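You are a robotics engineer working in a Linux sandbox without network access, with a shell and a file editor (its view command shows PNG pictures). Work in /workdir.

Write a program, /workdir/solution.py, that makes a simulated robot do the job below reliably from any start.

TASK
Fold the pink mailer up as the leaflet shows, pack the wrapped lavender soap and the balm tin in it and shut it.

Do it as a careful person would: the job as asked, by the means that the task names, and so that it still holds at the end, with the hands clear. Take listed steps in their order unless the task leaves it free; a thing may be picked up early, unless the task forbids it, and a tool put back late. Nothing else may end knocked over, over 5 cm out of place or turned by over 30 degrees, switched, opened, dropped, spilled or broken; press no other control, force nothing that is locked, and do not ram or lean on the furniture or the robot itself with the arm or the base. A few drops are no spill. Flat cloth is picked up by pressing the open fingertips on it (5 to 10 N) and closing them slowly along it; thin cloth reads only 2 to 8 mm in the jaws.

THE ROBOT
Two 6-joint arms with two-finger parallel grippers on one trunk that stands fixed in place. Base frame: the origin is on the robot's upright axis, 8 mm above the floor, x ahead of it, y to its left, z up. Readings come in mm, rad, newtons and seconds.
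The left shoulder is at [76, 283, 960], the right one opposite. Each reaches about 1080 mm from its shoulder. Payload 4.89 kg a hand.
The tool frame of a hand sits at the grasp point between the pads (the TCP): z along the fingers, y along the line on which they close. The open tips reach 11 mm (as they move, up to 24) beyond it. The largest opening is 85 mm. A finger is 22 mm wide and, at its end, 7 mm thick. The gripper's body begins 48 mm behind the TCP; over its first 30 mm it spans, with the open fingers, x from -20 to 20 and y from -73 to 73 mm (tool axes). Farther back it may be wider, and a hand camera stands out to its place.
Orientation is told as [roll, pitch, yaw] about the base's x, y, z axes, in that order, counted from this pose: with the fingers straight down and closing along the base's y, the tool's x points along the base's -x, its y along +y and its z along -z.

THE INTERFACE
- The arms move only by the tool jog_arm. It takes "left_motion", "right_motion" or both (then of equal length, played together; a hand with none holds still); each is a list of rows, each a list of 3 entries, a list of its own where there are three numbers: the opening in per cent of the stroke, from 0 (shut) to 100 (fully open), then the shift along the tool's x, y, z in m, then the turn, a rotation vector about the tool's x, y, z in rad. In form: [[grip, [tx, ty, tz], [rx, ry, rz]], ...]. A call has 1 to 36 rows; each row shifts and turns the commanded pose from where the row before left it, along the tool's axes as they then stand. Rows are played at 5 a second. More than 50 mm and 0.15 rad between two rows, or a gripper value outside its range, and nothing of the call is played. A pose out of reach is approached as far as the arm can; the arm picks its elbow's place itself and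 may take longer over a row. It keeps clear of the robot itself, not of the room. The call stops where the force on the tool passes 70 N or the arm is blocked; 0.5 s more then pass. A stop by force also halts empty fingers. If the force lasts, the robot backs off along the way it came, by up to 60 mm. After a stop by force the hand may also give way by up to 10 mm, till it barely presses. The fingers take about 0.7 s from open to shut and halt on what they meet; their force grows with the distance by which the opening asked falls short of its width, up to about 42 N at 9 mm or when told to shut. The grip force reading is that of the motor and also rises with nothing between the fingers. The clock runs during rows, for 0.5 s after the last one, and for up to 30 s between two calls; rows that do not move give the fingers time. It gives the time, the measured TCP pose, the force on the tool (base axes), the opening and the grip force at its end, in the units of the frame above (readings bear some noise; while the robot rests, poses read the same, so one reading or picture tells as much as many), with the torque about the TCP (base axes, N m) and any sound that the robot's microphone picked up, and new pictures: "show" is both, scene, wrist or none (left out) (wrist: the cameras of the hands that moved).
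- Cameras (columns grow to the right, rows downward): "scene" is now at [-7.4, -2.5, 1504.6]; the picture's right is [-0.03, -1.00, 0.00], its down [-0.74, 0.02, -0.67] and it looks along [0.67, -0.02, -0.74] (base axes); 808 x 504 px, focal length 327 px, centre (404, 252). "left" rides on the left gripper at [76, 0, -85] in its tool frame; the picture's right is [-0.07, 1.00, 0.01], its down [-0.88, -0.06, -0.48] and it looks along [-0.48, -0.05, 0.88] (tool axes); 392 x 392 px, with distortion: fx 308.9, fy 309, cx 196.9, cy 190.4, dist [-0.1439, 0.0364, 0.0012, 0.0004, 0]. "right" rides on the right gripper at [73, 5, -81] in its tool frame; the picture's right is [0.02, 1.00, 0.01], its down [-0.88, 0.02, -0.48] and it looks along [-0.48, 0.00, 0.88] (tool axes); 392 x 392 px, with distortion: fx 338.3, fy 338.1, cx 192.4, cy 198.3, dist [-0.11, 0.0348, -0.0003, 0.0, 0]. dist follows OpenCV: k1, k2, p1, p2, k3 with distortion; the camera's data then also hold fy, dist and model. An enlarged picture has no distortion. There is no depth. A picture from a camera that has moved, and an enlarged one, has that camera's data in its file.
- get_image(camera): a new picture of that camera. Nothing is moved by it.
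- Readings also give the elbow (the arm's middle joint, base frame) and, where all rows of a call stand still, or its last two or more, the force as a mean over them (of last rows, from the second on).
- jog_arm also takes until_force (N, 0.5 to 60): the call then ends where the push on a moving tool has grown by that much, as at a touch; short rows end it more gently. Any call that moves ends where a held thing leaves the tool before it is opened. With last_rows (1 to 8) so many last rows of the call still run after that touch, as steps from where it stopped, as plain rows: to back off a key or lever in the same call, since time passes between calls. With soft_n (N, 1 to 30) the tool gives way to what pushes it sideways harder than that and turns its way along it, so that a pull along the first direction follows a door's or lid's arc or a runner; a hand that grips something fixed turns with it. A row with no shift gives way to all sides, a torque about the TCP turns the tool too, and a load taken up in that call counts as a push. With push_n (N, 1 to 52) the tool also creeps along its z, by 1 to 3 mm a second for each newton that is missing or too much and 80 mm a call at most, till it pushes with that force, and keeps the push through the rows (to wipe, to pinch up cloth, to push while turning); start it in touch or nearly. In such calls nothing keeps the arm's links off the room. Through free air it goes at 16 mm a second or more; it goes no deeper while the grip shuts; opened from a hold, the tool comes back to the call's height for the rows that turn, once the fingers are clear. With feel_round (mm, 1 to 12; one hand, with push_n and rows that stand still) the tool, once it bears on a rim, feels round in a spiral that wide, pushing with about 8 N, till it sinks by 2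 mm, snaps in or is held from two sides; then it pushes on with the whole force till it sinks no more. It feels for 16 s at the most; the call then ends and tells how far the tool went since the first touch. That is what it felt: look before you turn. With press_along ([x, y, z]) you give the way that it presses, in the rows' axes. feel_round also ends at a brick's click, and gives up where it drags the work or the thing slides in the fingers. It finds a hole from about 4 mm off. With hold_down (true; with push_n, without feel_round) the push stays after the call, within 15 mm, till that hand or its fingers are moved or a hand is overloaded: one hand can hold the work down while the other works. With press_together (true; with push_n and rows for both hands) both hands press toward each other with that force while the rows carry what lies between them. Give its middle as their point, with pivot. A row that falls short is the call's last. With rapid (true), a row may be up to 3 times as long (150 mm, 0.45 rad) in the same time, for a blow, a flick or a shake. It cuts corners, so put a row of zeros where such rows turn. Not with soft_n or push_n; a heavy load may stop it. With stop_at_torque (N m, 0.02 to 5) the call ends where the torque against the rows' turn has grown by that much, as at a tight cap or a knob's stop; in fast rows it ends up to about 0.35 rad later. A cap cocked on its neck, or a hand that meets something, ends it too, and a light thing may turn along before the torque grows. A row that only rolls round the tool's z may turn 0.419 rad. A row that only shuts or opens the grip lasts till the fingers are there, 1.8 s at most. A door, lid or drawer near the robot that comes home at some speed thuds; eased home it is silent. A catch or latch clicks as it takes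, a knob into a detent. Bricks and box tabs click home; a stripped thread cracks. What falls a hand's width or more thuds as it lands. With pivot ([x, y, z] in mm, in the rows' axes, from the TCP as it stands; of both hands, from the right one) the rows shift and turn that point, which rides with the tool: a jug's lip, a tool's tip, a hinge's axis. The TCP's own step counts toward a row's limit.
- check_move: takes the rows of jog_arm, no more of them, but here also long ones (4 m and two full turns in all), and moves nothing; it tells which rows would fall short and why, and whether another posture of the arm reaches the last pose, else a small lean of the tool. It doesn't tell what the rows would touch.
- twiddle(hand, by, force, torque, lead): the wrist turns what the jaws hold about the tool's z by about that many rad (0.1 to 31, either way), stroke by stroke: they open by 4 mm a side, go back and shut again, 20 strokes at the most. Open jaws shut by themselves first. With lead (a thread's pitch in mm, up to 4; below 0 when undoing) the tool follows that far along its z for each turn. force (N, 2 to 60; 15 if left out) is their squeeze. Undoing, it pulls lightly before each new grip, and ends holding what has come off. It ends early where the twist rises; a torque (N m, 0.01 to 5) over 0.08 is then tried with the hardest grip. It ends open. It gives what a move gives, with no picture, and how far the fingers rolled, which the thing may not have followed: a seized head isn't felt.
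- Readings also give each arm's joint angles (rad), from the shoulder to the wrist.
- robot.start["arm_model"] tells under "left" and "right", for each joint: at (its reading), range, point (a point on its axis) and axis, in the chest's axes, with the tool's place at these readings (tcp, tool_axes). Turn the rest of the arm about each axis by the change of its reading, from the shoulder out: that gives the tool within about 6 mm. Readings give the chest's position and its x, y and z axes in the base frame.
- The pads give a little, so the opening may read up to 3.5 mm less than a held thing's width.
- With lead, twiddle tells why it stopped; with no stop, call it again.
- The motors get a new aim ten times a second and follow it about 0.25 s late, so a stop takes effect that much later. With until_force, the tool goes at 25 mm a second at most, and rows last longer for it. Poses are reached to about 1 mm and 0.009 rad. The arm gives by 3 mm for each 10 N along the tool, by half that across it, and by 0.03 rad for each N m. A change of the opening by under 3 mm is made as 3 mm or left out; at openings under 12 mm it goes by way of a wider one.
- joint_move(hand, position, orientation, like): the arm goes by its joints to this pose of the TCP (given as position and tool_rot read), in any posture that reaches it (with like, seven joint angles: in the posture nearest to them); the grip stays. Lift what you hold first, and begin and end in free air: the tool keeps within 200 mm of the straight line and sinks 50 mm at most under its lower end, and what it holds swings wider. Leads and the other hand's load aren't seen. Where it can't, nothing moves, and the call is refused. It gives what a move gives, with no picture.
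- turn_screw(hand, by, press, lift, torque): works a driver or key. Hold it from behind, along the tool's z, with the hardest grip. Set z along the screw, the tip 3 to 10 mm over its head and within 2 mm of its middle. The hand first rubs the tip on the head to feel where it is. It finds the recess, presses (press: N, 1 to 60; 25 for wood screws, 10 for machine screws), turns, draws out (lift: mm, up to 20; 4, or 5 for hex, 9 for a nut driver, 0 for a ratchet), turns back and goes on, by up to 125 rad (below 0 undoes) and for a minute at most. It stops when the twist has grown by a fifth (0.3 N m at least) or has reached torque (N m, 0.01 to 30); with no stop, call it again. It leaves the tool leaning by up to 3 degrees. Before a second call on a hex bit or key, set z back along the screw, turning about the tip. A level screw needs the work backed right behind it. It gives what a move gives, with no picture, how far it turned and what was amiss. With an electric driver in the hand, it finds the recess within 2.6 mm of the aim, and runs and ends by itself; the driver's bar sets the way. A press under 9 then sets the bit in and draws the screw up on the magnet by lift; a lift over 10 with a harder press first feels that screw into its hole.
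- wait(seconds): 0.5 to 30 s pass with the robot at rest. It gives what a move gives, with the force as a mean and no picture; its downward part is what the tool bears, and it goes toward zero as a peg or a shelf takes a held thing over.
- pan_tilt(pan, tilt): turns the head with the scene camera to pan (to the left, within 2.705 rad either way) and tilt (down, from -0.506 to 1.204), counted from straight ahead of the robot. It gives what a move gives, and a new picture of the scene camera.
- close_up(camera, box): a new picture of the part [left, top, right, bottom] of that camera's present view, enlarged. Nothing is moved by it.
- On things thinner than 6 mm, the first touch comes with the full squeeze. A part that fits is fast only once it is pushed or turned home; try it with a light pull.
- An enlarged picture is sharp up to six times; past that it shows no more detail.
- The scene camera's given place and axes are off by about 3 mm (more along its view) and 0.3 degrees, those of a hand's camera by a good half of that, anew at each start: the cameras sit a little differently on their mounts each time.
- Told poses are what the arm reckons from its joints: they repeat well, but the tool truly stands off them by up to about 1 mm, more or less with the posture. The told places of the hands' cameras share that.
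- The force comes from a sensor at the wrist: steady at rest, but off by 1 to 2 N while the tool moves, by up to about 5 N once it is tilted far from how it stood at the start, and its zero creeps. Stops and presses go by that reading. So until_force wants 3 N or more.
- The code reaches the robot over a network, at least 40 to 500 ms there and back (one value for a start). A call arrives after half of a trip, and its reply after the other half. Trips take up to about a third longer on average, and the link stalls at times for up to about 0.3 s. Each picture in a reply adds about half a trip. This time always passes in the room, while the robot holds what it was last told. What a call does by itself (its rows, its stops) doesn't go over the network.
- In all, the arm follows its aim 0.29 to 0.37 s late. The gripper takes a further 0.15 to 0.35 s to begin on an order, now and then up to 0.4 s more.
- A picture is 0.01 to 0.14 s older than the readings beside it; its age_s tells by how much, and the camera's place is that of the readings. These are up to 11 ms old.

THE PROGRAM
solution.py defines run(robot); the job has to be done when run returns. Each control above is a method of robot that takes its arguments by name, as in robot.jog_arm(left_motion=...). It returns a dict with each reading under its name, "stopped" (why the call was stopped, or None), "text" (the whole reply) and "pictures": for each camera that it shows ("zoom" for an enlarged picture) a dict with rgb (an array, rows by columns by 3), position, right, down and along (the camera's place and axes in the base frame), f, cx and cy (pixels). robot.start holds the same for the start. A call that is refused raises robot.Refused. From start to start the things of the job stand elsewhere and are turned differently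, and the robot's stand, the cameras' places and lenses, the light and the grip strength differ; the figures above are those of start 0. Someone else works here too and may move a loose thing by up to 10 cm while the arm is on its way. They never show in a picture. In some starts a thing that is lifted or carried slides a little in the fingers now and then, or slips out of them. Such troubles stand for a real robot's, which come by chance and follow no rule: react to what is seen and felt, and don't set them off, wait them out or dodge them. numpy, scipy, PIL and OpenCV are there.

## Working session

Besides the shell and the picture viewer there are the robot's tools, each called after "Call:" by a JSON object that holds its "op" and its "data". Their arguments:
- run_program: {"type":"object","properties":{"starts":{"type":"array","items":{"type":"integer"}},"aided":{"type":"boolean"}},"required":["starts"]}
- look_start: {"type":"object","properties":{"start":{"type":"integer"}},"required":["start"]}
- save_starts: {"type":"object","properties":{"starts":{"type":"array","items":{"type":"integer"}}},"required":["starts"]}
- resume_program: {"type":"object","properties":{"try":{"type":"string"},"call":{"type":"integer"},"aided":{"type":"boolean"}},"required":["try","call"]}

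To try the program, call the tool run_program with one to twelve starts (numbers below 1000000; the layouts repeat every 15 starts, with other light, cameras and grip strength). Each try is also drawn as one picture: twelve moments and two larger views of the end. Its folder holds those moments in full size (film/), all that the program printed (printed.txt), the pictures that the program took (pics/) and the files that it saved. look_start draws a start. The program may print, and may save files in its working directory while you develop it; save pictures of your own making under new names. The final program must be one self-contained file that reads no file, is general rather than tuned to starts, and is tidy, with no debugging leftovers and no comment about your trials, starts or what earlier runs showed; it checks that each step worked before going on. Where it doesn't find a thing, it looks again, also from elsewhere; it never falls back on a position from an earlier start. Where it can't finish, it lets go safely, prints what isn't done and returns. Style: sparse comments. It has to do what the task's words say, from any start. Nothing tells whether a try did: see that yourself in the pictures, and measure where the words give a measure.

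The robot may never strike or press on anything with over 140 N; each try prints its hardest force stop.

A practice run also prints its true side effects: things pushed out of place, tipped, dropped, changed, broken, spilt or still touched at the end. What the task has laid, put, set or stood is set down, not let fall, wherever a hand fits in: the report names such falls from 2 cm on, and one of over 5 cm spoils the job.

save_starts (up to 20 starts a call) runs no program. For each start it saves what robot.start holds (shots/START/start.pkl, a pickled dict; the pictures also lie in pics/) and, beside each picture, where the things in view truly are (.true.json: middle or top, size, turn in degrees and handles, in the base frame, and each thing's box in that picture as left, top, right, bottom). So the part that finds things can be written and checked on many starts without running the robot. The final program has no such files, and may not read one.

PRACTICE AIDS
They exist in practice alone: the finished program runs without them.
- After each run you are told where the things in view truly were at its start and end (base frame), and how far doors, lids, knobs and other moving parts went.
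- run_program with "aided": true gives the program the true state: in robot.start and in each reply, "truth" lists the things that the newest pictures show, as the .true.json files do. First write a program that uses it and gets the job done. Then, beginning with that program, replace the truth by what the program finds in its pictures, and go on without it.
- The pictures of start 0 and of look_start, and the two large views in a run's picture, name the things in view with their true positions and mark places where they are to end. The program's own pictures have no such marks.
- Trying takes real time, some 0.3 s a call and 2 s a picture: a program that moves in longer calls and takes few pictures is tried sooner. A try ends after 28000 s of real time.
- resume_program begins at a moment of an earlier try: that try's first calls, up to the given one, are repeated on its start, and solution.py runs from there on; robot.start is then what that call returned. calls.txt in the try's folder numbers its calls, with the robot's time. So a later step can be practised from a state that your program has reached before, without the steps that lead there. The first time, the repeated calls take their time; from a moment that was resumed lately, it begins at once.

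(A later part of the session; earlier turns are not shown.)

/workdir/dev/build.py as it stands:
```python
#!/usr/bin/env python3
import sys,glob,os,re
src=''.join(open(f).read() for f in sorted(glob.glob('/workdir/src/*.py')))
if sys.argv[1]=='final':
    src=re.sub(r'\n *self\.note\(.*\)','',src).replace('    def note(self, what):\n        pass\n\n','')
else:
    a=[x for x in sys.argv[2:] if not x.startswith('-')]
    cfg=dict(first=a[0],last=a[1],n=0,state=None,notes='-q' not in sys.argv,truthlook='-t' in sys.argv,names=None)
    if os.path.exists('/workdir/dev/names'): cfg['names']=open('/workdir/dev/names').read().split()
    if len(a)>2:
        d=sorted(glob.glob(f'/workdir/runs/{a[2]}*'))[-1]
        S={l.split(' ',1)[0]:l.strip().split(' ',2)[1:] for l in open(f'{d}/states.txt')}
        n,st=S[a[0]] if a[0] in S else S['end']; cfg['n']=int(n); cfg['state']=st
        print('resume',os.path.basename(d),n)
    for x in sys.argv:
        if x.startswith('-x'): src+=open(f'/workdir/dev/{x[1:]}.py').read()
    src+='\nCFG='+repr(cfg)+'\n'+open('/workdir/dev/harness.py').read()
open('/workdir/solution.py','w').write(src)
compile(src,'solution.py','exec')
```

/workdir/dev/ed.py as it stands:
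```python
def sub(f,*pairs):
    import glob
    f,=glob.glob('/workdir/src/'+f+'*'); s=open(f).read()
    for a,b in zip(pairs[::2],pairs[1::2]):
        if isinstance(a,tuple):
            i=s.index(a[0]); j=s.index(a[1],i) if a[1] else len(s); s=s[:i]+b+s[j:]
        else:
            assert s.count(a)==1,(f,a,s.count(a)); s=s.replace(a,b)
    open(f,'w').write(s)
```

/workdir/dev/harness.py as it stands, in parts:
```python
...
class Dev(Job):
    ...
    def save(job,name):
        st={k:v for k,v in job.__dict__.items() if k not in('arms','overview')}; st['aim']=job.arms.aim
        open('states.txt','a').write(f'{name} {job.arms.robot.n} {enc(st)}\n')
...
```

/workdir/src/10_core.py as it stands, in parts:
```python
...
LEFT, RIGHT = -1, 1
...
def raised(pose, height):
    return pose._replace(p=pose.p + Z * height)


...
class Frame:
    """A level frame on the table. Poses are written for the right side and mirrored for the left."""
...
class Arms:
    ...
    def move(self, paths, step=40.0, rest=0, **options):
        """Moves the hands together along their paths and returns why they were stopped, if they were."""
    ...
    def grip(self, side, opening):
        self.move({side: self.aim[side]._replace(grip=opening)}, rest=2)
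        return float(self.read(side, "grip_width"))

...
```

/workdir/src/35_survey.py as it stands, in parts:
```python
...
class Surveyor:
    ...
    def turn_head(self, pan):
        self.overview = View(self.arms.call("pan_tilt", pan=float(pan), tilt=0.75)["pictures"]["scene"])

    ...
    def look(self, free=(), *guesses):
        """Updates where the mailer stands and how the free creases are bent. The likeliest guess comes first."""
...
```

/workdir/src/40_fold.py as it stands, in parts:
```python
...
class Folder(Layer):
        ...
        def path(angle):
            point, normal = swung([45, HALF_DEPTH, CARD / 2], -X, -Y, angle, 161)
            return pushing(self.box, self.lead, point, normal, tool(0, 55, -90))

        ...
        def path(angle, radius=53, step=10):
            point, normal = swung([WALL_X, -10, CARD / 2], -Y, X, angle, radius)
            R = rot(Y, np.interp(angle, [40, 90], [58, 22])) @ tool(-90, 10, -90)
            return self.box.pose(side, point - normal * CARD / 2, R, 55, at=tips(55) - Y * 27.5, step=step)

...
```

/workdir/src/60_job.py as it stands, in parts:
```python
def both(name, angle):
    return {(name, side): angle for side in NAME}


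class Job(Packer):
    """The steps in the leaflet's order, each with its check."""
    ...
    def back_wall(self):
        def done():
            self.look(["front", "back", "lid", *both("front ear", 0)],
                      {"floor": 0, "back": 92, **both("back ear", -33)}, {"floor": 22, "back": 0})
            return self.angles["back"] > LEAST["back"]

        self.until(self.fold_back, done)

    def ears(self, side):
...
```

```bash
cd /workdir; cat src/40_fold.py; ls runs/060_start250/pics | grep png | tr '\n' ' '; ls runs/060_start250/film
```

```text
def pushing(frame, side, point, normal, R, step=None):
    """The shut fingertips against the outside of a panel, at a point of its middle plane."""
    reach = CARD / 2 + np.max(TIP_CORNERS @ R.T @ normal)
    return frame.pose(side, point - normal * reach, R, step=step)


def swung(hinge, axis, along, angle, radius):
    """A point of a panel that lay flat and is folded up by an angle, and its inward normal."""
    turn = rot(axis, angle)
    return np.asarray(hinge, float) + turn @ along * radius, turn @ np.cross(axis, along)


def sweep(start, end, step=10.0):
    return np.linspace(start, end, int(np.ceil(abs(end - start) / step)) + 1)


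# The least angles at which folded panels must rest for the next step to work.
LEAST = {"front": 76, "back": 87, "ear": 70, "wing": 80, "tuck": 38, "lid": 75}


class Folder(Layer):
    """Folds the blank into a tray."""

    def aside(self, side):
        return self.box.pose(side, [250, -125, 205], tool(-32, 30, -32), self.arms.aim[side].grip, at=TIP)

    def withdraw(self, *sides):
        if any(gap(self.aside(side), self.arms.aim[side]) > 20 for side in sides):
            self.arms.park({side: self.aside(side) for side in sides})

    def hold_flat(self, side, point, R, opening=STROKE):
        """Holds the card down with both open fingertips."""
        on = self.box.pose(side, [*point, CARD + 11 * abs(R[2, 0])], R, opening)
        self.arms.move({side: [raised(on, 100), raised(on, 30), raised(on, 6)._replace(step=10),
                               raised(on, -14)._replace(step=5)]})

    def let_up(self, side, height=110):
        aim = self.arms.aim[side]
        self.arms.move({side: [raised(aim, 22)._replace(step=8), raised(aim, height)]})

    def front_hold(self, frame, side, grip, lean=0.0):
        return frame.pose(side, [38, -HALF_DEPTH - lean, 37], tool(0, 25, 0), grip, at=TIP)

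    def pinch_front(self, side):
        """Takes the front wall between the fingers and brings the mailer to its working place."""
        over = self.front_hold(self.box, side, 45, 0.5 * (90 - self.angles["front"]))
        self.arms.move({side: [raised(over, 60), over._replace(step=15)]})
        self.arms.move({side: self.front_hold(self.box, side, 0)}, rest=4)
        if not 1 < self.arms.read(side, "grip_width") < 6:
            raise Failed("the front wall is not in the fingers")
        self.box = self.place
        self.arms.move({side: self.front_hold(self.box, side, 0)}, step=8)

    def bear_down(self, side):
        self.arms.move({side: raised(self.front_hold(self.box, side, 0), -5)}, step=6)

    def release(self, side):
        self.arms.move({side: self.front_hold(self.box, side, 0)})
        self.arms.grip(side, 40)
        self.arms.shift(side, Z * 65)

    def press_crease(self, height, forward=0.0):
        """Presses a folded wall down to a height, so that it springs back to about upright."""
        way = self.box.R @ [0, -forward, -1]
        for _ in range(6):
            missing = self.box.local(self.arms.tip(self.lead))[2] - height
            spare = 63 - np.linalg.norm(self.arms.read(self.lead, "contact_force"))
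            if missing < 1 or spare < 4:
                break
            self.arms.shift(self.lead, way * min(1.8 * missing + 1, spare / 3), step=5)
        self.note("pressed")

    def front_path(self, angle, radius=None):
        radius = radius or np.interp(angle, [0, 50, 130], [50, 47, 53])
        R = tool(0, np.interp(angle, [50, 135], [55, 18]), np.interp(angle, [50, 135], [-90, -60]))
        return pushing(self.box, self.lead, *swung([45, -HALF_DEPTH, CARD / 2], -X, -Y, angle, radius), R)

    def way_under_front(self):
        under = self.front_path(-20, 54)
        outside = under._replace(p=under.p - self.box.R @ Y * 45)
        return [raised(outside, 120), outside, under._replace(step=15)]

    def break_back(self):
        """Swings the floor up against the held back wall, which leaves the lid off the table afterward."""
        def path(angle):
            point, normal = swung([45, HALF_DEPTH, CARD / 2], -X, -Y, angle, 161)
            return pushing(self.box, self.lead, point, normal, tool(0, 55, -90))

        self.hold_flat(-self.lead, [35, 110], tool(0, 15, 0), 25)
        self.arms.move({self.lead: self.way_under_front()})
        self.arms.move({self.lead: [path(a) for a in sweep(5, 77)]}, step=20)
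        self.note("vee")
        self.arms.move({self.lead: [*(path(a) for a in sweep(77, 10, 12)), self.way_under_front()[-1]]})
        self.note("vee")
        self.let_up(-self.lead, 80)

    def fold_front(self):
        if self.angles["front"] < 10:
            self.break_back()
        else:
            self.arms.move({self.lead: self.way_under_front()})
        self.hold_flat(-self.lead, [70, 28], tool(-90))
        self.note("flat")
        for start in -10, 75:
            self.arms.move({self.lead: [self.front_path(a) for a in sweep(start, 152)]}, step=12)
            self.press_crease(19)
            self.arms.move({self.lead: [self.front_path(a) for a in sweep(150, 65, 20)]})
        self.arms.move({self.lead: self.front_path(60, 125)})
        self.let_up(-self.lead, 100)

    def back_path(self, angle):
        R = tool(np.interp(angle, [100, 125], [-90, 0]), np.interp(angle, [105, 135], [30, 15]),
                 np.interp(angle, [50, 110, 135], [-20, 0, 25]))
        if angle < 85:
            edge = swung([106, HALF_DEPTH, CARD / 2], X, Y, angle, 162)[0]
            return self.box.pose(self.lead, edge + Y * 13, R, at=[0, 0, np.interp(angle, [25, 45], [-6, 0])])
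        x, radius = np.interp(angle, [90, 125, 140], [92, 86, 30]), np.interp(angle, [125, 132], [141, 55])
        return pushing(self.box, self.lead, *swung([x, HALF_DEPTH, CARD / 2], X, Y, angle, radius), R)

    def fold_back(self):
        self.hold_flat(-self.lead, [185, 0], tool(0, 20, 0))
        start = self.back_path(15)
        beside = start._replace(p=start.p + self.box.R @ X * self.lead * 65)
        self.arms.move({self.lead: [self.box.pose(self.lead, [160, -60, 110], tool(-30, 33, -50)),
                                    raised(beside, 20), start._replace(step=20)]})
        self.arms.move({self.lead: [self.back_path(a) for a in sweep(20, 60, 7)]}, step=20)
        over = [self.back_path(a) for a in (*sweep(70, 110, 15), *sweep(118, 160, 6))]
        for height in 25, 22, 21:
            self.arms.move({self.lead: over}, step=25)
            self.press_crease(height, 0.2)
            self.arms.move({self.lead: [self.back_path(a) for a in (155, 140, 132, 125, 110, 90, 70)]})
        self.arms.shift(self.lead, self.box.R @ [self.lead * 90, 10, 10])
        self.let_up(-self.lead)

    def rear_flap_path(self, side, hinge, angle):
        azimuth = np.interp(angle, [20, 130], [8, -55])
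        R = tool(azimuth, np.interp(angle, [40, 130], [40, 25]), azimuth)
        return pushing(self.box, side, *swung(hinge, -Z, X, angle, 42), R)

    def fold_ears(self, side):
        def front(angle):
            R = tool(np.interp(angle, [0, 160], [-90, -20]), 14, np.interp(angle, [0, 160], [-70, 50]))
            return pushing(self.box, side, *swung([EAR_X, -HALF_DEPTH, 22], Z, X, angle, 41), R)

        def back(angle):
            return self.rear_flap_path(side, [EAR_X, HALF_DEPTH + 2, 20], angle)

        self.pinch_front(-side)
        self.bear_down(-side)
        if self.angles["front ear", side] < LEAST["ear"]:
            start = min(self.angles["front ear", side] - 18, 10)
            self.arms.move({side: [raised(front(start), 80), front(start)._replace(step=25)]})
            self.crease_flap(side, front, start, 158, 70)
            self.arms.move({side: [raised(front(70), 70)]})
        if self.angles["back ear", side] < LEAST["ear"]:
            self.arms.move({side: [self.box.pose(side, point, tool(8, 40, 8)) for point in
                                   ([175, -20, 80], [175, 105, 40], [140, 118, 25], [112, 116, 20])]}, step=30)
            self.crease_flap(side, back, -55, 160, 130)
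            out = raised(back(130), 70)
            self.arms.move({side: out._replace(p=out.p - self.box.R @ Y * 15)}, step=25)
        self.withdraw(side)
        self.release(-side)

    def crease_flap(self, side, path, start, top, end):
        angles = [*sweep(start, top), top, *sweep(top, 85, 20), *sweep(85, top, 15), top]
        self.arms.move({side: [path(a) for a in angles]}, rest=1)
        self.note("flap")
        self.arms.move({side: [path(a) for a in sweep(top, end, 20)]})

    def square_back(self, side):
        """Nudges the back wall upright, or its ear would stand in the way of the side wall's top."""
        def at(x, y, step=40):
            return self.box.pose(side, [x, y, 125], tool(0, 33, -8), step=step)

        self.arms.move({side: [at(185, -20), at(185, 115), at(92, 115), at(88, 85), at(88, 60, 13), at(88, 60),
                               at(88, 76, 4), at(95, 95), at(190, 95)]})
        self.note("squared")

    def roll_side(self, side, far_edge):
        def lift(angle):
            R = tool(-10, 36, -40)
            if angle < 60:
                edge = swung([WALL_X, -6, CARD / 2], -Y, X, angle, 131)[0]
                return self.box.pose(side, edge, R, at=[-12, 0, -2])
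            return pushing(self.box, side, *swung([WALL_X, -8, CARD / 2], -Y, X, angle, 110), R)

        def over(angle):
            R = tool(np.interp(angle, [30, 90], [-10, -90]), np.interp(angle, [0, 80], [36, 10]),
                     np.interp(angle, [20, 80], [-40, -90]))
            return pushing(self.box, side, *swung([WALL_X - 3, -12, HEIGHT + 3], -Y, Z, angle, 48), R)

        held = self.front_hold(self.box, -side, 0)
        pivot = self.box.world([-side * far_edge, 0, 0])
        tilt = rot(self.box.R @ Y, -side * np.degrees(52 / (far_edge + 225)))
        outside = lift(16)._replace(p=lift(16).p + self.box.R @ X * side * 40)
        self.arms.move({side: raised(outside, 70), -side: Pose(pivot + tilt @ (held.p - pivot), tilt @ held.R, 0)})
        self.arms.move({side: [outside, lift(16)._replace(step=10)]}, step=25)
        self.bear_down(-side)
        self.arms.move({side: [lift(a) for a in sweep(20, 88)]}, step=15)
        self.arms.move({side: [over(a) for a in sweep(10, 86)]}, step=12)
        self.note("over")
        self.straddle(side, (46, 112, 73))
        self.straddle(side, (44, 110, 60), rest=0)

    def straddle(self, side, *stages, rest=2):
        """Goes through stages of inner fingertip, outer fingertip, height and step, astride a side wall."""
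        def astride(inner, outer, z, step=5):
            return self.box.pose(side, [(inner + outer) / 2, -10, z], tool(-90, 10, -90), outer - inner, step=step)

        self.arms.move({side: [astride(*stage) for stage in stages]}, rest=rest)

    def gather_side(self, side):
        """Brings a side wall that has sprung open back over the ears, with the outer fingertip alone."""
        def path(angle, radius=53, step=10):
            point, normal = swung([WALL_X, -10, CARD / 2], -Y, X, angle, radius)
            R = rot(Y, np.interp(angle, [40, 90], [58, 22])) @ tool(-90, 10, -90)
            return self.box.pose(side, point - normal * CARD / 2, R, 55, at=tips(55) - Y * 27.5, step=step)

        self.arms.move({side: [raised(path(28, 120, 40), 90), path(28, 120, 30), *map(path, sweep(28, 90))]})
        self.note("gathered")

    def lock_side(self, side):
        """Squeezes the rolled wall together and strokes it down till its tabs click home."""
        self.straddle(side, (40, 96, 57), (45, 96, 45), (54, 96, 35), rest=0)
        for squeeze in 5, 5, 3, 1:
            # Low and rising fingers let the tabs ride over the floor.
            self.straddle(side, (58, 96, 28), (58, 96, 9), (84, 96, 15, 2.2), (84, 96, 33, 3))
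            self.note("low")
            width = self.arms.grip(side, squeeze)
            for down in (12, 7, 6, 6, 6) if 7 < width < 12 else ():
                self.arms.shift(side, -Z * down, step=4)
                if self.arms.heard.count("click") >= 2 or self.arms.read(side, "contact_force")[2] > 44 \
                        or self.box.local(self.arms.tip(side))[2] < 18:
                    break
            self.note("squeezed")
            self.arms.move({side: self.arms.measured(side)._replace(grip=squeeze)})
            self.arms.grip(side, 24)
            if "click" in self.arms.heard or width < 7:
                break
        self.straddle(side, (55, 125, 42, 10), rest=4)
        self.arms.shift(side, self.box.R @ [0, -15, 65])
        if "click" in self.arms.heard:
            top = self.box.pose(side, [80, -8, HEIGHT + 6], tool(0, 15, -70))
            self.arms.move({side: [raised(top, 30), raised(top, 5), raised(top, -15)._replace(step=4)]})
            self.let_up(side, 60)
000_left.png 000_right.png 000_scene.png 002_scene.png 003_scene.png 004_zoom.png 015_zoom.png 016_zoom.png 019_zoom.png 034_zoom.png 035_zoom.png 036_zoom.png 038_zoom.png 039_zoom.png 040_zoom.png 044_zoom.png 046_zoom.png 050_zoom.png 053_zoom.png 061_zoom.png 062_zoom.png 063_zoom.png 064_zoom.png 065_zoom.png 067_zoom.png 077_zoom.png 085_zoom.png 113_zoom.png 114_zoom.png 115_zoom.png 148_zoom.png 149_zoom.png 150_zoom.png 178_zoom.png 179_zoom.png 180_zoom.png 207_zoom.png 208_zoom.png 209_zoom.png 00_0s.png
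01_16s.png
02_36s.png
03_61s.png
04_83s.png
05_114s.png
06_141s.png
07_177s.png
08_225s.png
09_283s.png
10_332s.png
11_391s.png
```

View /workdir/runs/060_start250/film.png

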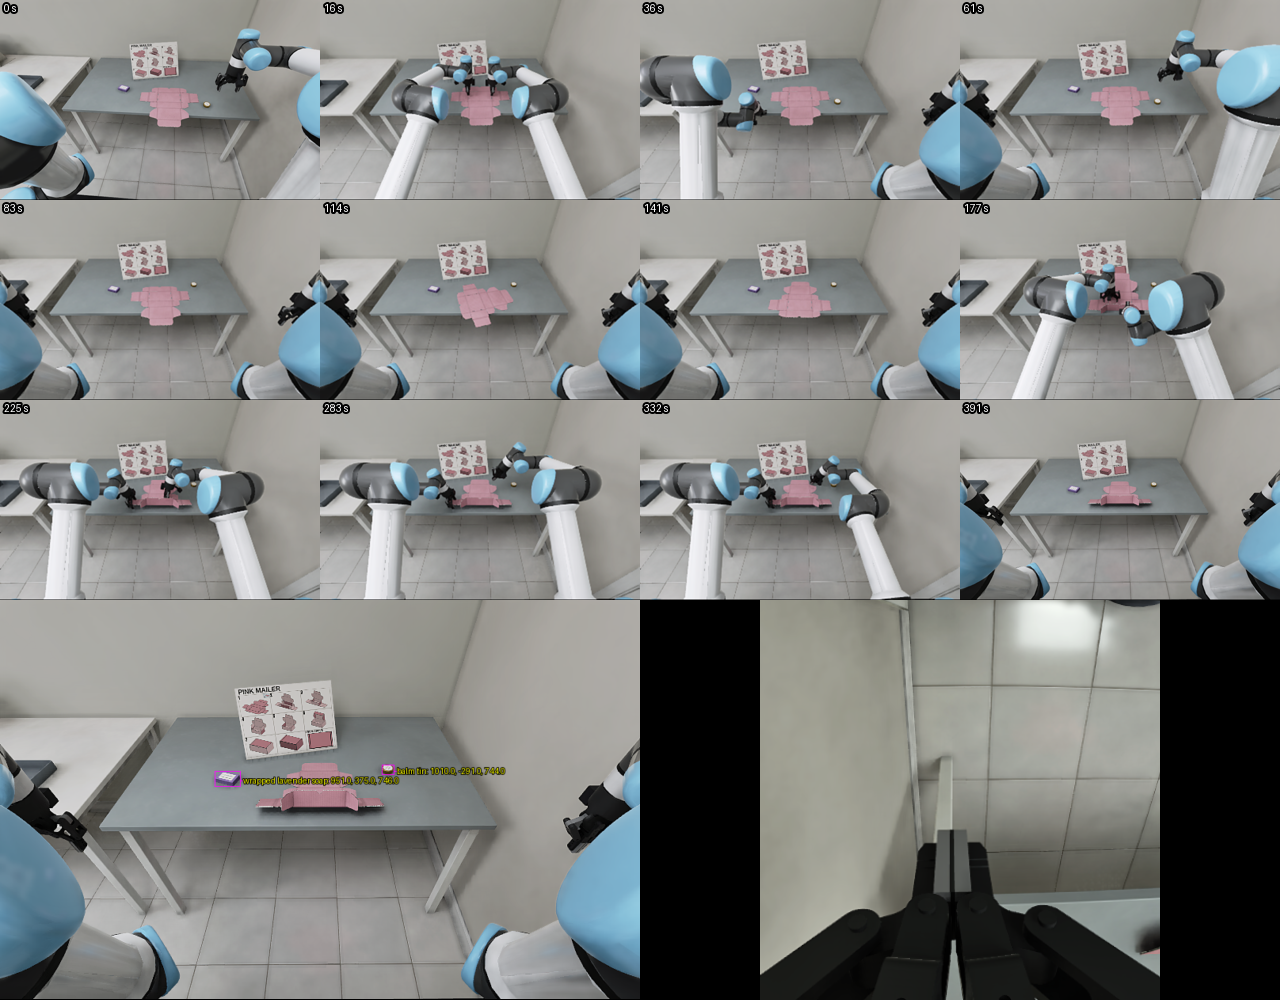

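```bash
cd /workdir && python3 - <<'E'
from PIL import Image
d='runs/060_start250/'
W=Image.new('RGB',(1440,600))
for i,f in enumerate(['08_225s','09_283s','10_332s']):
    im=Image.open(d+f'film/{f}.png'); w,h=im.size; W.paste(im.crop((int(w*.3),int(h*.22),int(w*.7),int(h*.62))).resize((480,300),Image.LANCZOS),(i*480,0))
for i,f in enumerate(['113','148','150']):
    im=Image.open(d+f'pics/{f}_zoom.png'); im.thumbnail((480,300)); W.paste(im,(i*480,300))
W.save('/tmp/s.png')
E
sed -n 88,122p runs/060_start250/calls.txt | cut -c1-120 | tr '\n' ';'; for d in runs/045* runs/049* runs/055*; do echo $d $(sed -n '/=front/,/=back/p' $d/log.txt | grep look | cut -c1-130); done
```

```text
88 191.6 s close_up;89 191.7 s close_up;90 191.8 s close_up;91 197.8 s jog_arm;92 201.7 s jog_arm;93 204.2 s jog_arm;94 210.2 s jog_arm;95 211.3 s jog_arm;96 212.1 s jog_arm;97 213.0 s jog_arm;98 213.8 s jog_arm;99 214.7 s jog_arm;100 219.3 s jog_arm;101 225.2 s jog_arm;102 226.4 s jog_arm;103 227.4 s jog_arm;104 228.5 s jog_arm;105 229.3 s jog_arm;106 230.2 s jog_arm;107 235.1 s jog_arm;108 240.9 s jog_arm;109 242.2 s jog_arm;110 243.2 s jog_arm;111 244.2 s jog_arm;112 245.1 s jog_arm;113 246.0 s jog_arm;114 250.8 s jog_arm;115 252.3 s jog_arm;116 254.2 s jog_arm;117 257.8 s jog_arm;118 257.9 s close_up;119 258.0 s close_up;120 258.1 s close_up;121 263.6 s jog_arm;122 267.6 s jog_arm;runs/045_start10 95 look [94, 87, 79][206, 248]: f=94 b=31 lfe=-44 rfe=-44 | B~30 m(1,-3,1)y-0 fw=95 lfe=-44 rfe=-44
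runs/045_start12 76 look [97, 95, 83][338, 412]: f=98 b=31 lfe=-50 rfe=-44 | B~30 m(1,-1,0)y0 fw=97 lfe=-45 rfe=-45
runs/045_start14 125 look [97, 79, 90][279, 372]: f=88 b=30 lfe=-36 rfe=-41 | m(0,-1,0)y-0 fw=88 lfe=-39 rfe=-39
runs/045_start9 97 look [97, 63, 91][210, 268]: f=96 b=31 lfe=-43 rfe=-45 | B~29 m(-1,0,1)y1 fw=97 lfe=-45 rfe=-45
runs/049_start1 66 look [97, 45, 82][134, 163]: f=92 b=29 lfe=-42 rfe=-43 | B~30 m(0,-1,0)y-0 fw=92 lfe=-42 rfe=-42
runs/049_start2 92 look [95, 83, 90][188, 242]: f=97 b=30 lfe=-43 rfe=-46 | B~31 m(-2,-1,0)y-0 fw=96 lfe=-45 rfe=-45
runs/049_start3 95 look [96, 94, 82][307, 403]: FL=0 f=92 b=31 lfe=-41 rfe=-39 | m(0,0,0)y-0 fw=92 lfe=-41 rfe=-41
runs/049_start4 100 look [95, 92, 84][278, 352]: b=30 lfe=-40 rfe=-41 | B~30 m(-3,0,0)y0 lfe=-40 rfe=-40
runs/049_start5 87 look [96, 95, 85][313, 405]: f=94 b=30 lfe=-43 rfe=-45 | m(0,-2,0)y1 fw=94 lfe=-43 rfe=-43
runs/055_start11 95 look [96, 90, 87][271, 332]: f=95 b=32 lfe=-43 rfe=-44 | B~31 m(-1,-1,0)y-0 fw=95 lfe=-43 rfe=-43
runs/055_start13 101 look [97, 87, 94][278, 370]: f=92 b=27 lfe=-41 rfe=-42 | m(0,-2,0)y0 fw=93 lfe=-42 rfe=-42
runs/055_start6 106 look [98, 79, 90][222, 279]: f=91 b=30 lfe=-41 rfe=-41 | B~30 m(1,-1,0)y0 lfe=-40 rfe=-40
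runs/055_start7 117 look [96, 88, 92][240, 298]: f=89 b=28 lfe=-37 rfe=-39 | m(0,-2,0)y0 lfe=-39 rfe=-39
runs/055_start8 66 look [95, 91, 92][255, 307]: FL=0 f=93 b=31 lfe=-41 rfe=-40 | B~30 m(0,-1,0)y0 fw=93 lfe=-42 rfe=-42
```

View /tmp/s.png

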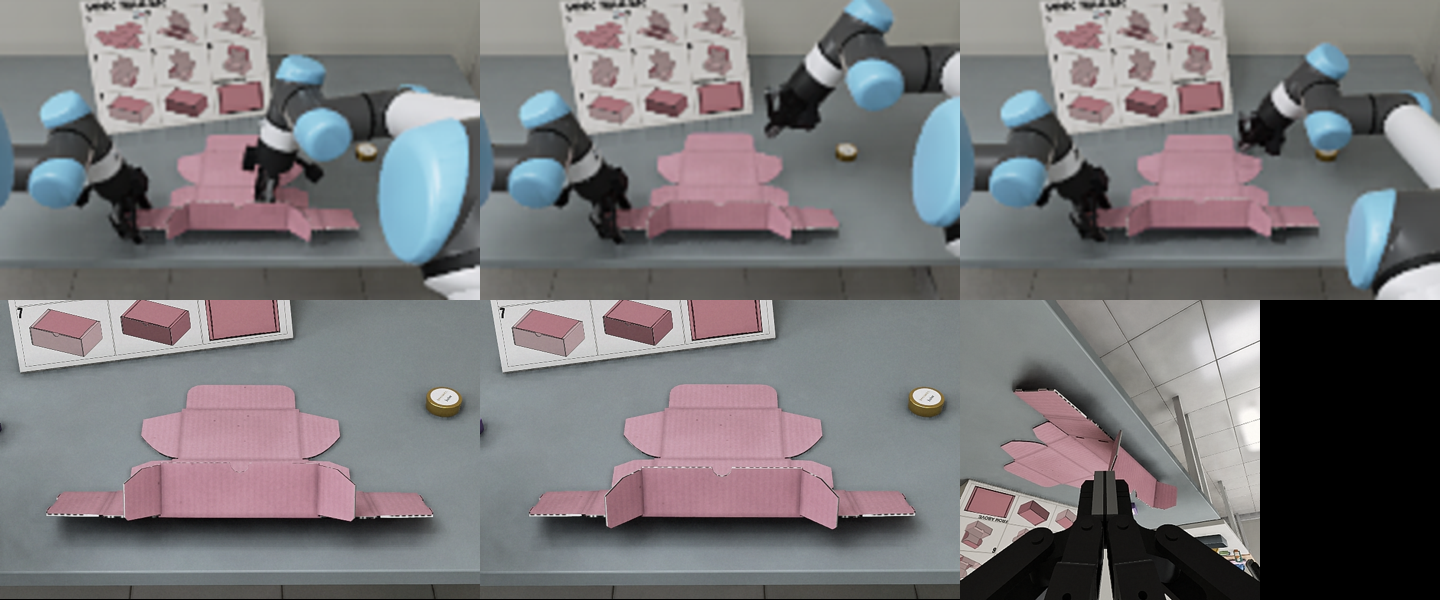

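```bash
cd /workdir && python3 - <<'E'
import sys; sys.path.insert(0,'dev')
from ed import sub
sub('40','''        """Holds the card down with both open fingertips."""''','''        """Holds the card down with both fingertips. They spread late, as it may stand tipped up between them."""''',
'''        self.arms.move({side: [raised(on, 100), raised(on, 30), raised(on, 6)._replace(step=10),
                               raised(on, -14)._replace(step=5)]})
''','''        narrow = on._replace(grip=min(opening, 35))
        self.arms.move({side: [raised(narrow, 100), raised(narrow, 70), raised(narrow, 17)._replace(step=14)]})
        self.arms.grip(side, opening)
        self.arms.move({side: [raised(on, 6), raised(on, -14)._replace(step=5)]})
''')
sub('60','"floor": 18','"floor": 25','"floor": 22','"floor": 27')
E
grep -n hold_flat src/*.py | cut -c1-140
cat > dev/x3.py <<'E'

def _x(self):
    self.turn_head(0.0); self.box=Frame([780.5,-1,734.8],-90); self.place=self.box; self.lead=RIGHT; self.table={-1:734.6,1:735}
    up = {"front": 88, **both("front ear", -40)}
    self.look(["floor", "back", *up], {**up, "floor": 0, "back": 30}, {**up, "floor": 25, "back": 0})
    self.back_wall(); self.ears(LEFT)
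Job.x=_x
E
python3 dev/build.py dev x x -q -x3
```

```text
src/40_fold.py:33:    def hold_flat(self, side, point, R, opening=STROKE):
src/40_fold.py:93:        self.hold_flat(-self.lead, [35, 110], tool(0, 15, 0), 25)
src/40_fold.py:106:        self.hold_flat(-self.lead, [70, 28], tool(-90))
src/40_fold.py:125:        self.hold_flat(-self.lead, [185, 0], tool(0, 20, 0))
```

Call:
{"op": "resume_program", "data": {"try": "060_start250", "call": 90, "aided": true}}

```text
start 250: the program ran to its end; ended at 307 s after 52 calls; force stops 0; side effects: none; picture: runs/061_start250/film.png
truly, at the start (base frame, mm): pink mailer middle [874.0, -4.0, 736.0], turned 91.0 degrees; wrapped lavender soap middle [951.0, 375.0, 746.0], turned -110.0 degrees; pink mailer inside top [870.0, -4.0, 738.0], turned 91.0 degrees; balm tin middle [801.0, -282.0, 744.0], turned -33.0 degrees; pink mailer left lid wing middle [702.0, -113.0, 736.0], turned to 0.0 degrees (shut 90.0, open 0.0); pink mailer left back ear middle [790.0, -121.0, 736.0], turned to 0.0 degrees (shut 90.0, open 0.0); pink mailer left inner wall middle [878.0, -198.0, 736.0], turned to 0.0 degrees (shut 90.0, open 0.0); pink mailer left wall top middle [878.0, -164.0, 736.0], turned to 0.0 degrees (shut 90.0, open 0.0); pink mailer left outer wall middle [877.0, -129.0, 736.0], turned to -0.0 degrees (shut 90.0, open 0.0); pink mailer tuck flap middle [617.0, -10.0, 736.0], turned to -0.0 degrees (shut 90.0, open 0.0); pink mailer lid middle [699.0, -8.0, 736.0], turned to -0.0 degrees (shut 90.0, open 0.0); pink mailer back wall middle [785.0, -6.0, 736.0], turned to -0.0 degrees (shut 90.0, open 0.0)
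truly, at the end (base frame, mm): pink mailer middle [780.0, -1.0, 736.0], turned -90.0 degrees; wrapped lavender soap middle [951.0, 375.0, 746.0], turned -110.0 degrees; pink mailer inside top [784.0, -1.0, 738.0], turned -90.0 degrees; balm tin middle [1010.0, -291.0, 744.0], turned -37.0 degrees; pink mailer right front ear middle [707.0, -109.0, 767.0], turned to -43.1 degrees (shut 90.0, open 0.0); pink mailer right inner wall middle [781.0, -195.0, 737.0], turned to 0.0 degrees (shut 90.0, open 0.0); pink mailer left inner wall middle [780.0, 194.0, 737.0], turned to 0.3 degrees (shut 90.0, open 0.0); pink mailer left front ear middle [749.0, 91.0, 767.0], turned to 86.0 degrees (shut 90.0, open 0.0); pink mailer right wall top middle [780.0, -160.0, 737.0], turned to 0.0 degrees (shut 90.0, open 0.0); pink mailer left wall top middle [780.0, 159.0, 737.0], turned to -0.2 degrees (shut 90.0, open 0.0); pink mailer right lid wing middle [857.0, -106.0, 853.0], turned to 0.2 degrees (shut 90.0, open 0.0); pink mailer left lid wing middle [857.0, 105.0, 853.0], turned to 0.1 degrees (shut 90.0, open 0.0); pink mailer right outer wall middle [780.0, -126.0, 737.0], turned to 0.0 degrees (shut 90.0, open 0.0); pink mailer left outer wall middle [780.0, 124.0, 737.0], turned to 0.1 degrees (shut 90.0, open 0.0); pink mailer left back ear middle [817.0, 92.0, 770.0], turned to 84.4 degrees (shut 90.0, open 0.0); pink mailer right back ear middle [856.0, -111.0, 764.0], turned to -35.6 degrees (shut 90.0, open 0.0)
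truly, parts that move: pink mailer left lid wing turns from 90 (shut) to 0 (open) degrees: 0 at the start, 0 to 0.1 on the way, 0.1 at the end; pink mailer left back ear turns from 90 (shut) to 0 (open) degrees: 0 at the start, -74 to 156.4 on the way, 84.4 at the end; pink mailer left inner wall turns from 90 (shut) to 0 (open) degrees: 0 at the start, -0.1 to 0.3 on the way, 0.3 at the end; pink mailer left wall top turns from 90 (shut) to 0 (open) degrees: 0 at the start, -0.3 to 0.1 on the way, -0.2 at the end; pink mailer left outer wall turns from 90 (shut) to 0 (open) degrees: -0 at the start, -0 to 0.4 on the way, 0.1 at the end; pink mailer tuck flap turns from 90 (shut) to 0 (open) degrees: -0 at the start, -0 to 0.2 on the way, 0.2 at the end; pink mailer lid turns from 90 (shut) to 0 (open) degrees: -0 at the start, -16.1 to 3.7 on the way, -1.1 at the end; pink mailer back wall turns from 90 (shut) to 0 (open) degrees: -0 at the start, -0.6 to 162.4 on the way, 80.8 at the end
```

```bash
cd /workdir && cat $(ls -d runs/* | tail -1)/log.txt | cut -c1-200; python3 - <<'E'
import glob
from PIL import Image
W=Image.new('RGB',(1440,900)); i=0
for d in sorted(glob.glob('/workdir/runs/060*')):
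    if d.endswith('250'): continue
    f=[f for f in sorted(glob.glob(d+'/pics/*zoom.png')) if Image.open(f).size==(808,504)][-1]
    im=Image.open(f).crop((164,130,644,430)); W.paste(im,(i%3*480,i//3*300)); i+=1
W.save('/tmp/s.png')
E
```

```text
=x 0
  4 look [96, 93, 88][97, 220]: FL=28 f=96 lfe=-45 rfe=-46 | m(-3,4,28)y-0 bw=28 fw=93 lfe=-43 rfe=-43
  14 pressed: l(-186,0,6)F(0,-2,26)g85.0 r(33,5,24)F(5,-4,53)g0.0
  18 pressed: l(-186,0,6)F(1,-2,26)g85.0 r(32,5,22)F(4,0,43)g0.0
  22 pressed: l(-186,0,6)F(1,-2,26)g85.0 r(31,4,21)F(2,-1,42)g0.0
  29 look [96, 95, 84][354, 355]: FL=0 f=75 b=94 l=-1 lfe=-43 lbe=-33 rfe=-43 rbe=-33 | B~93 m(-2,-2,1)y0 lbe=-36
  51 look [94, 91, 86][125]: f=89 b=81 lfe=86 lbe=85 | B~80 m(-1,-2,0)y0 lbe=84 lfe=86 rbe=-36
== done t=307 real=172
```

View /tmp/s.png

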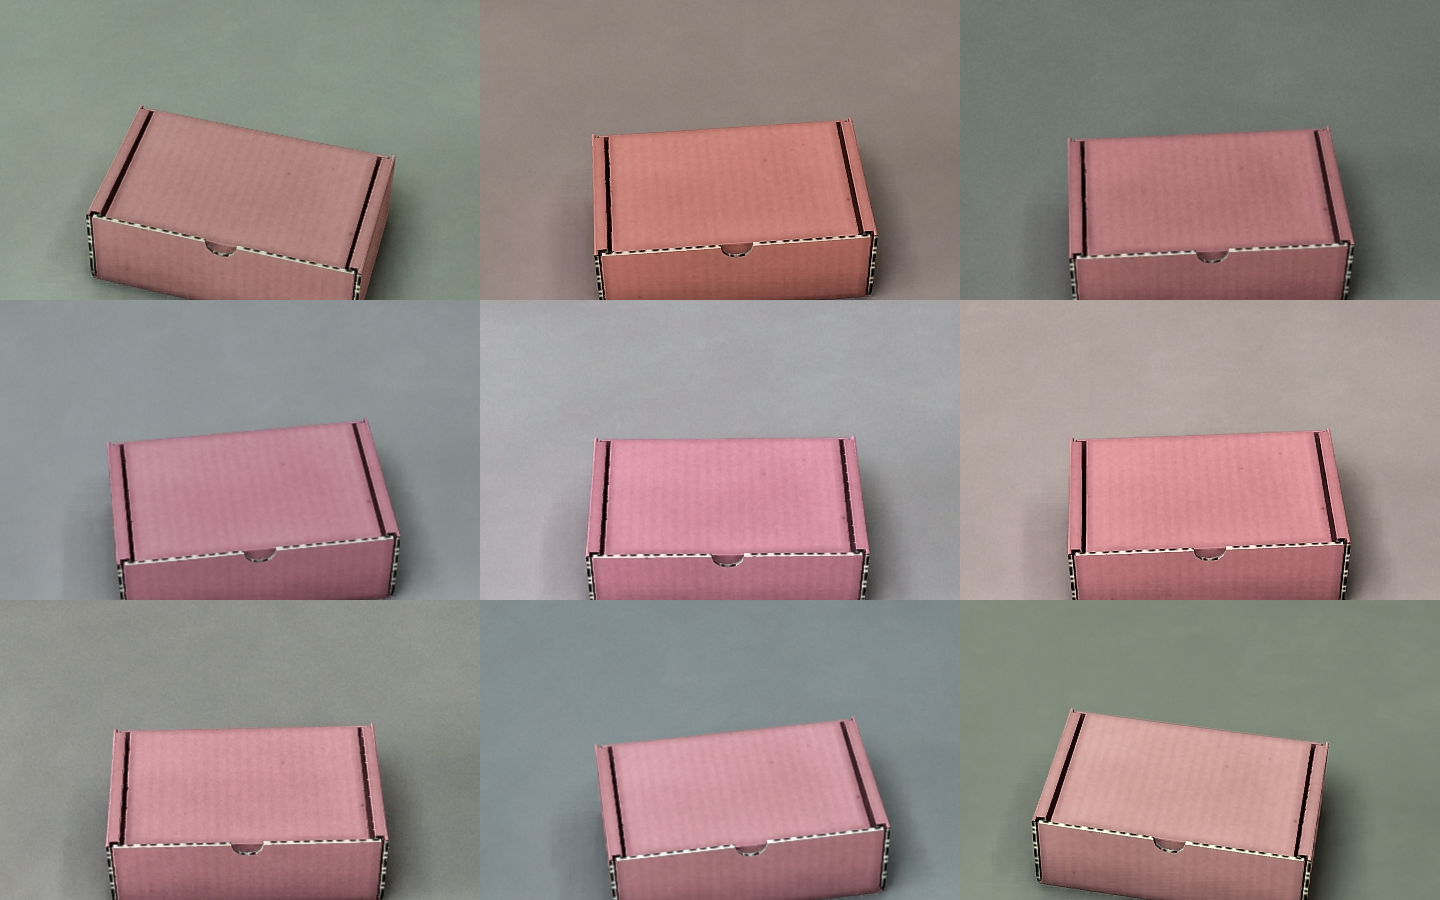

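```bash
cd /workdir && python3 dev/build.py final && cp solution.py bak/final_062.py && cp -r src bak/src_062 && awk 'length>120' solution.py
```

```text
(no output)
```

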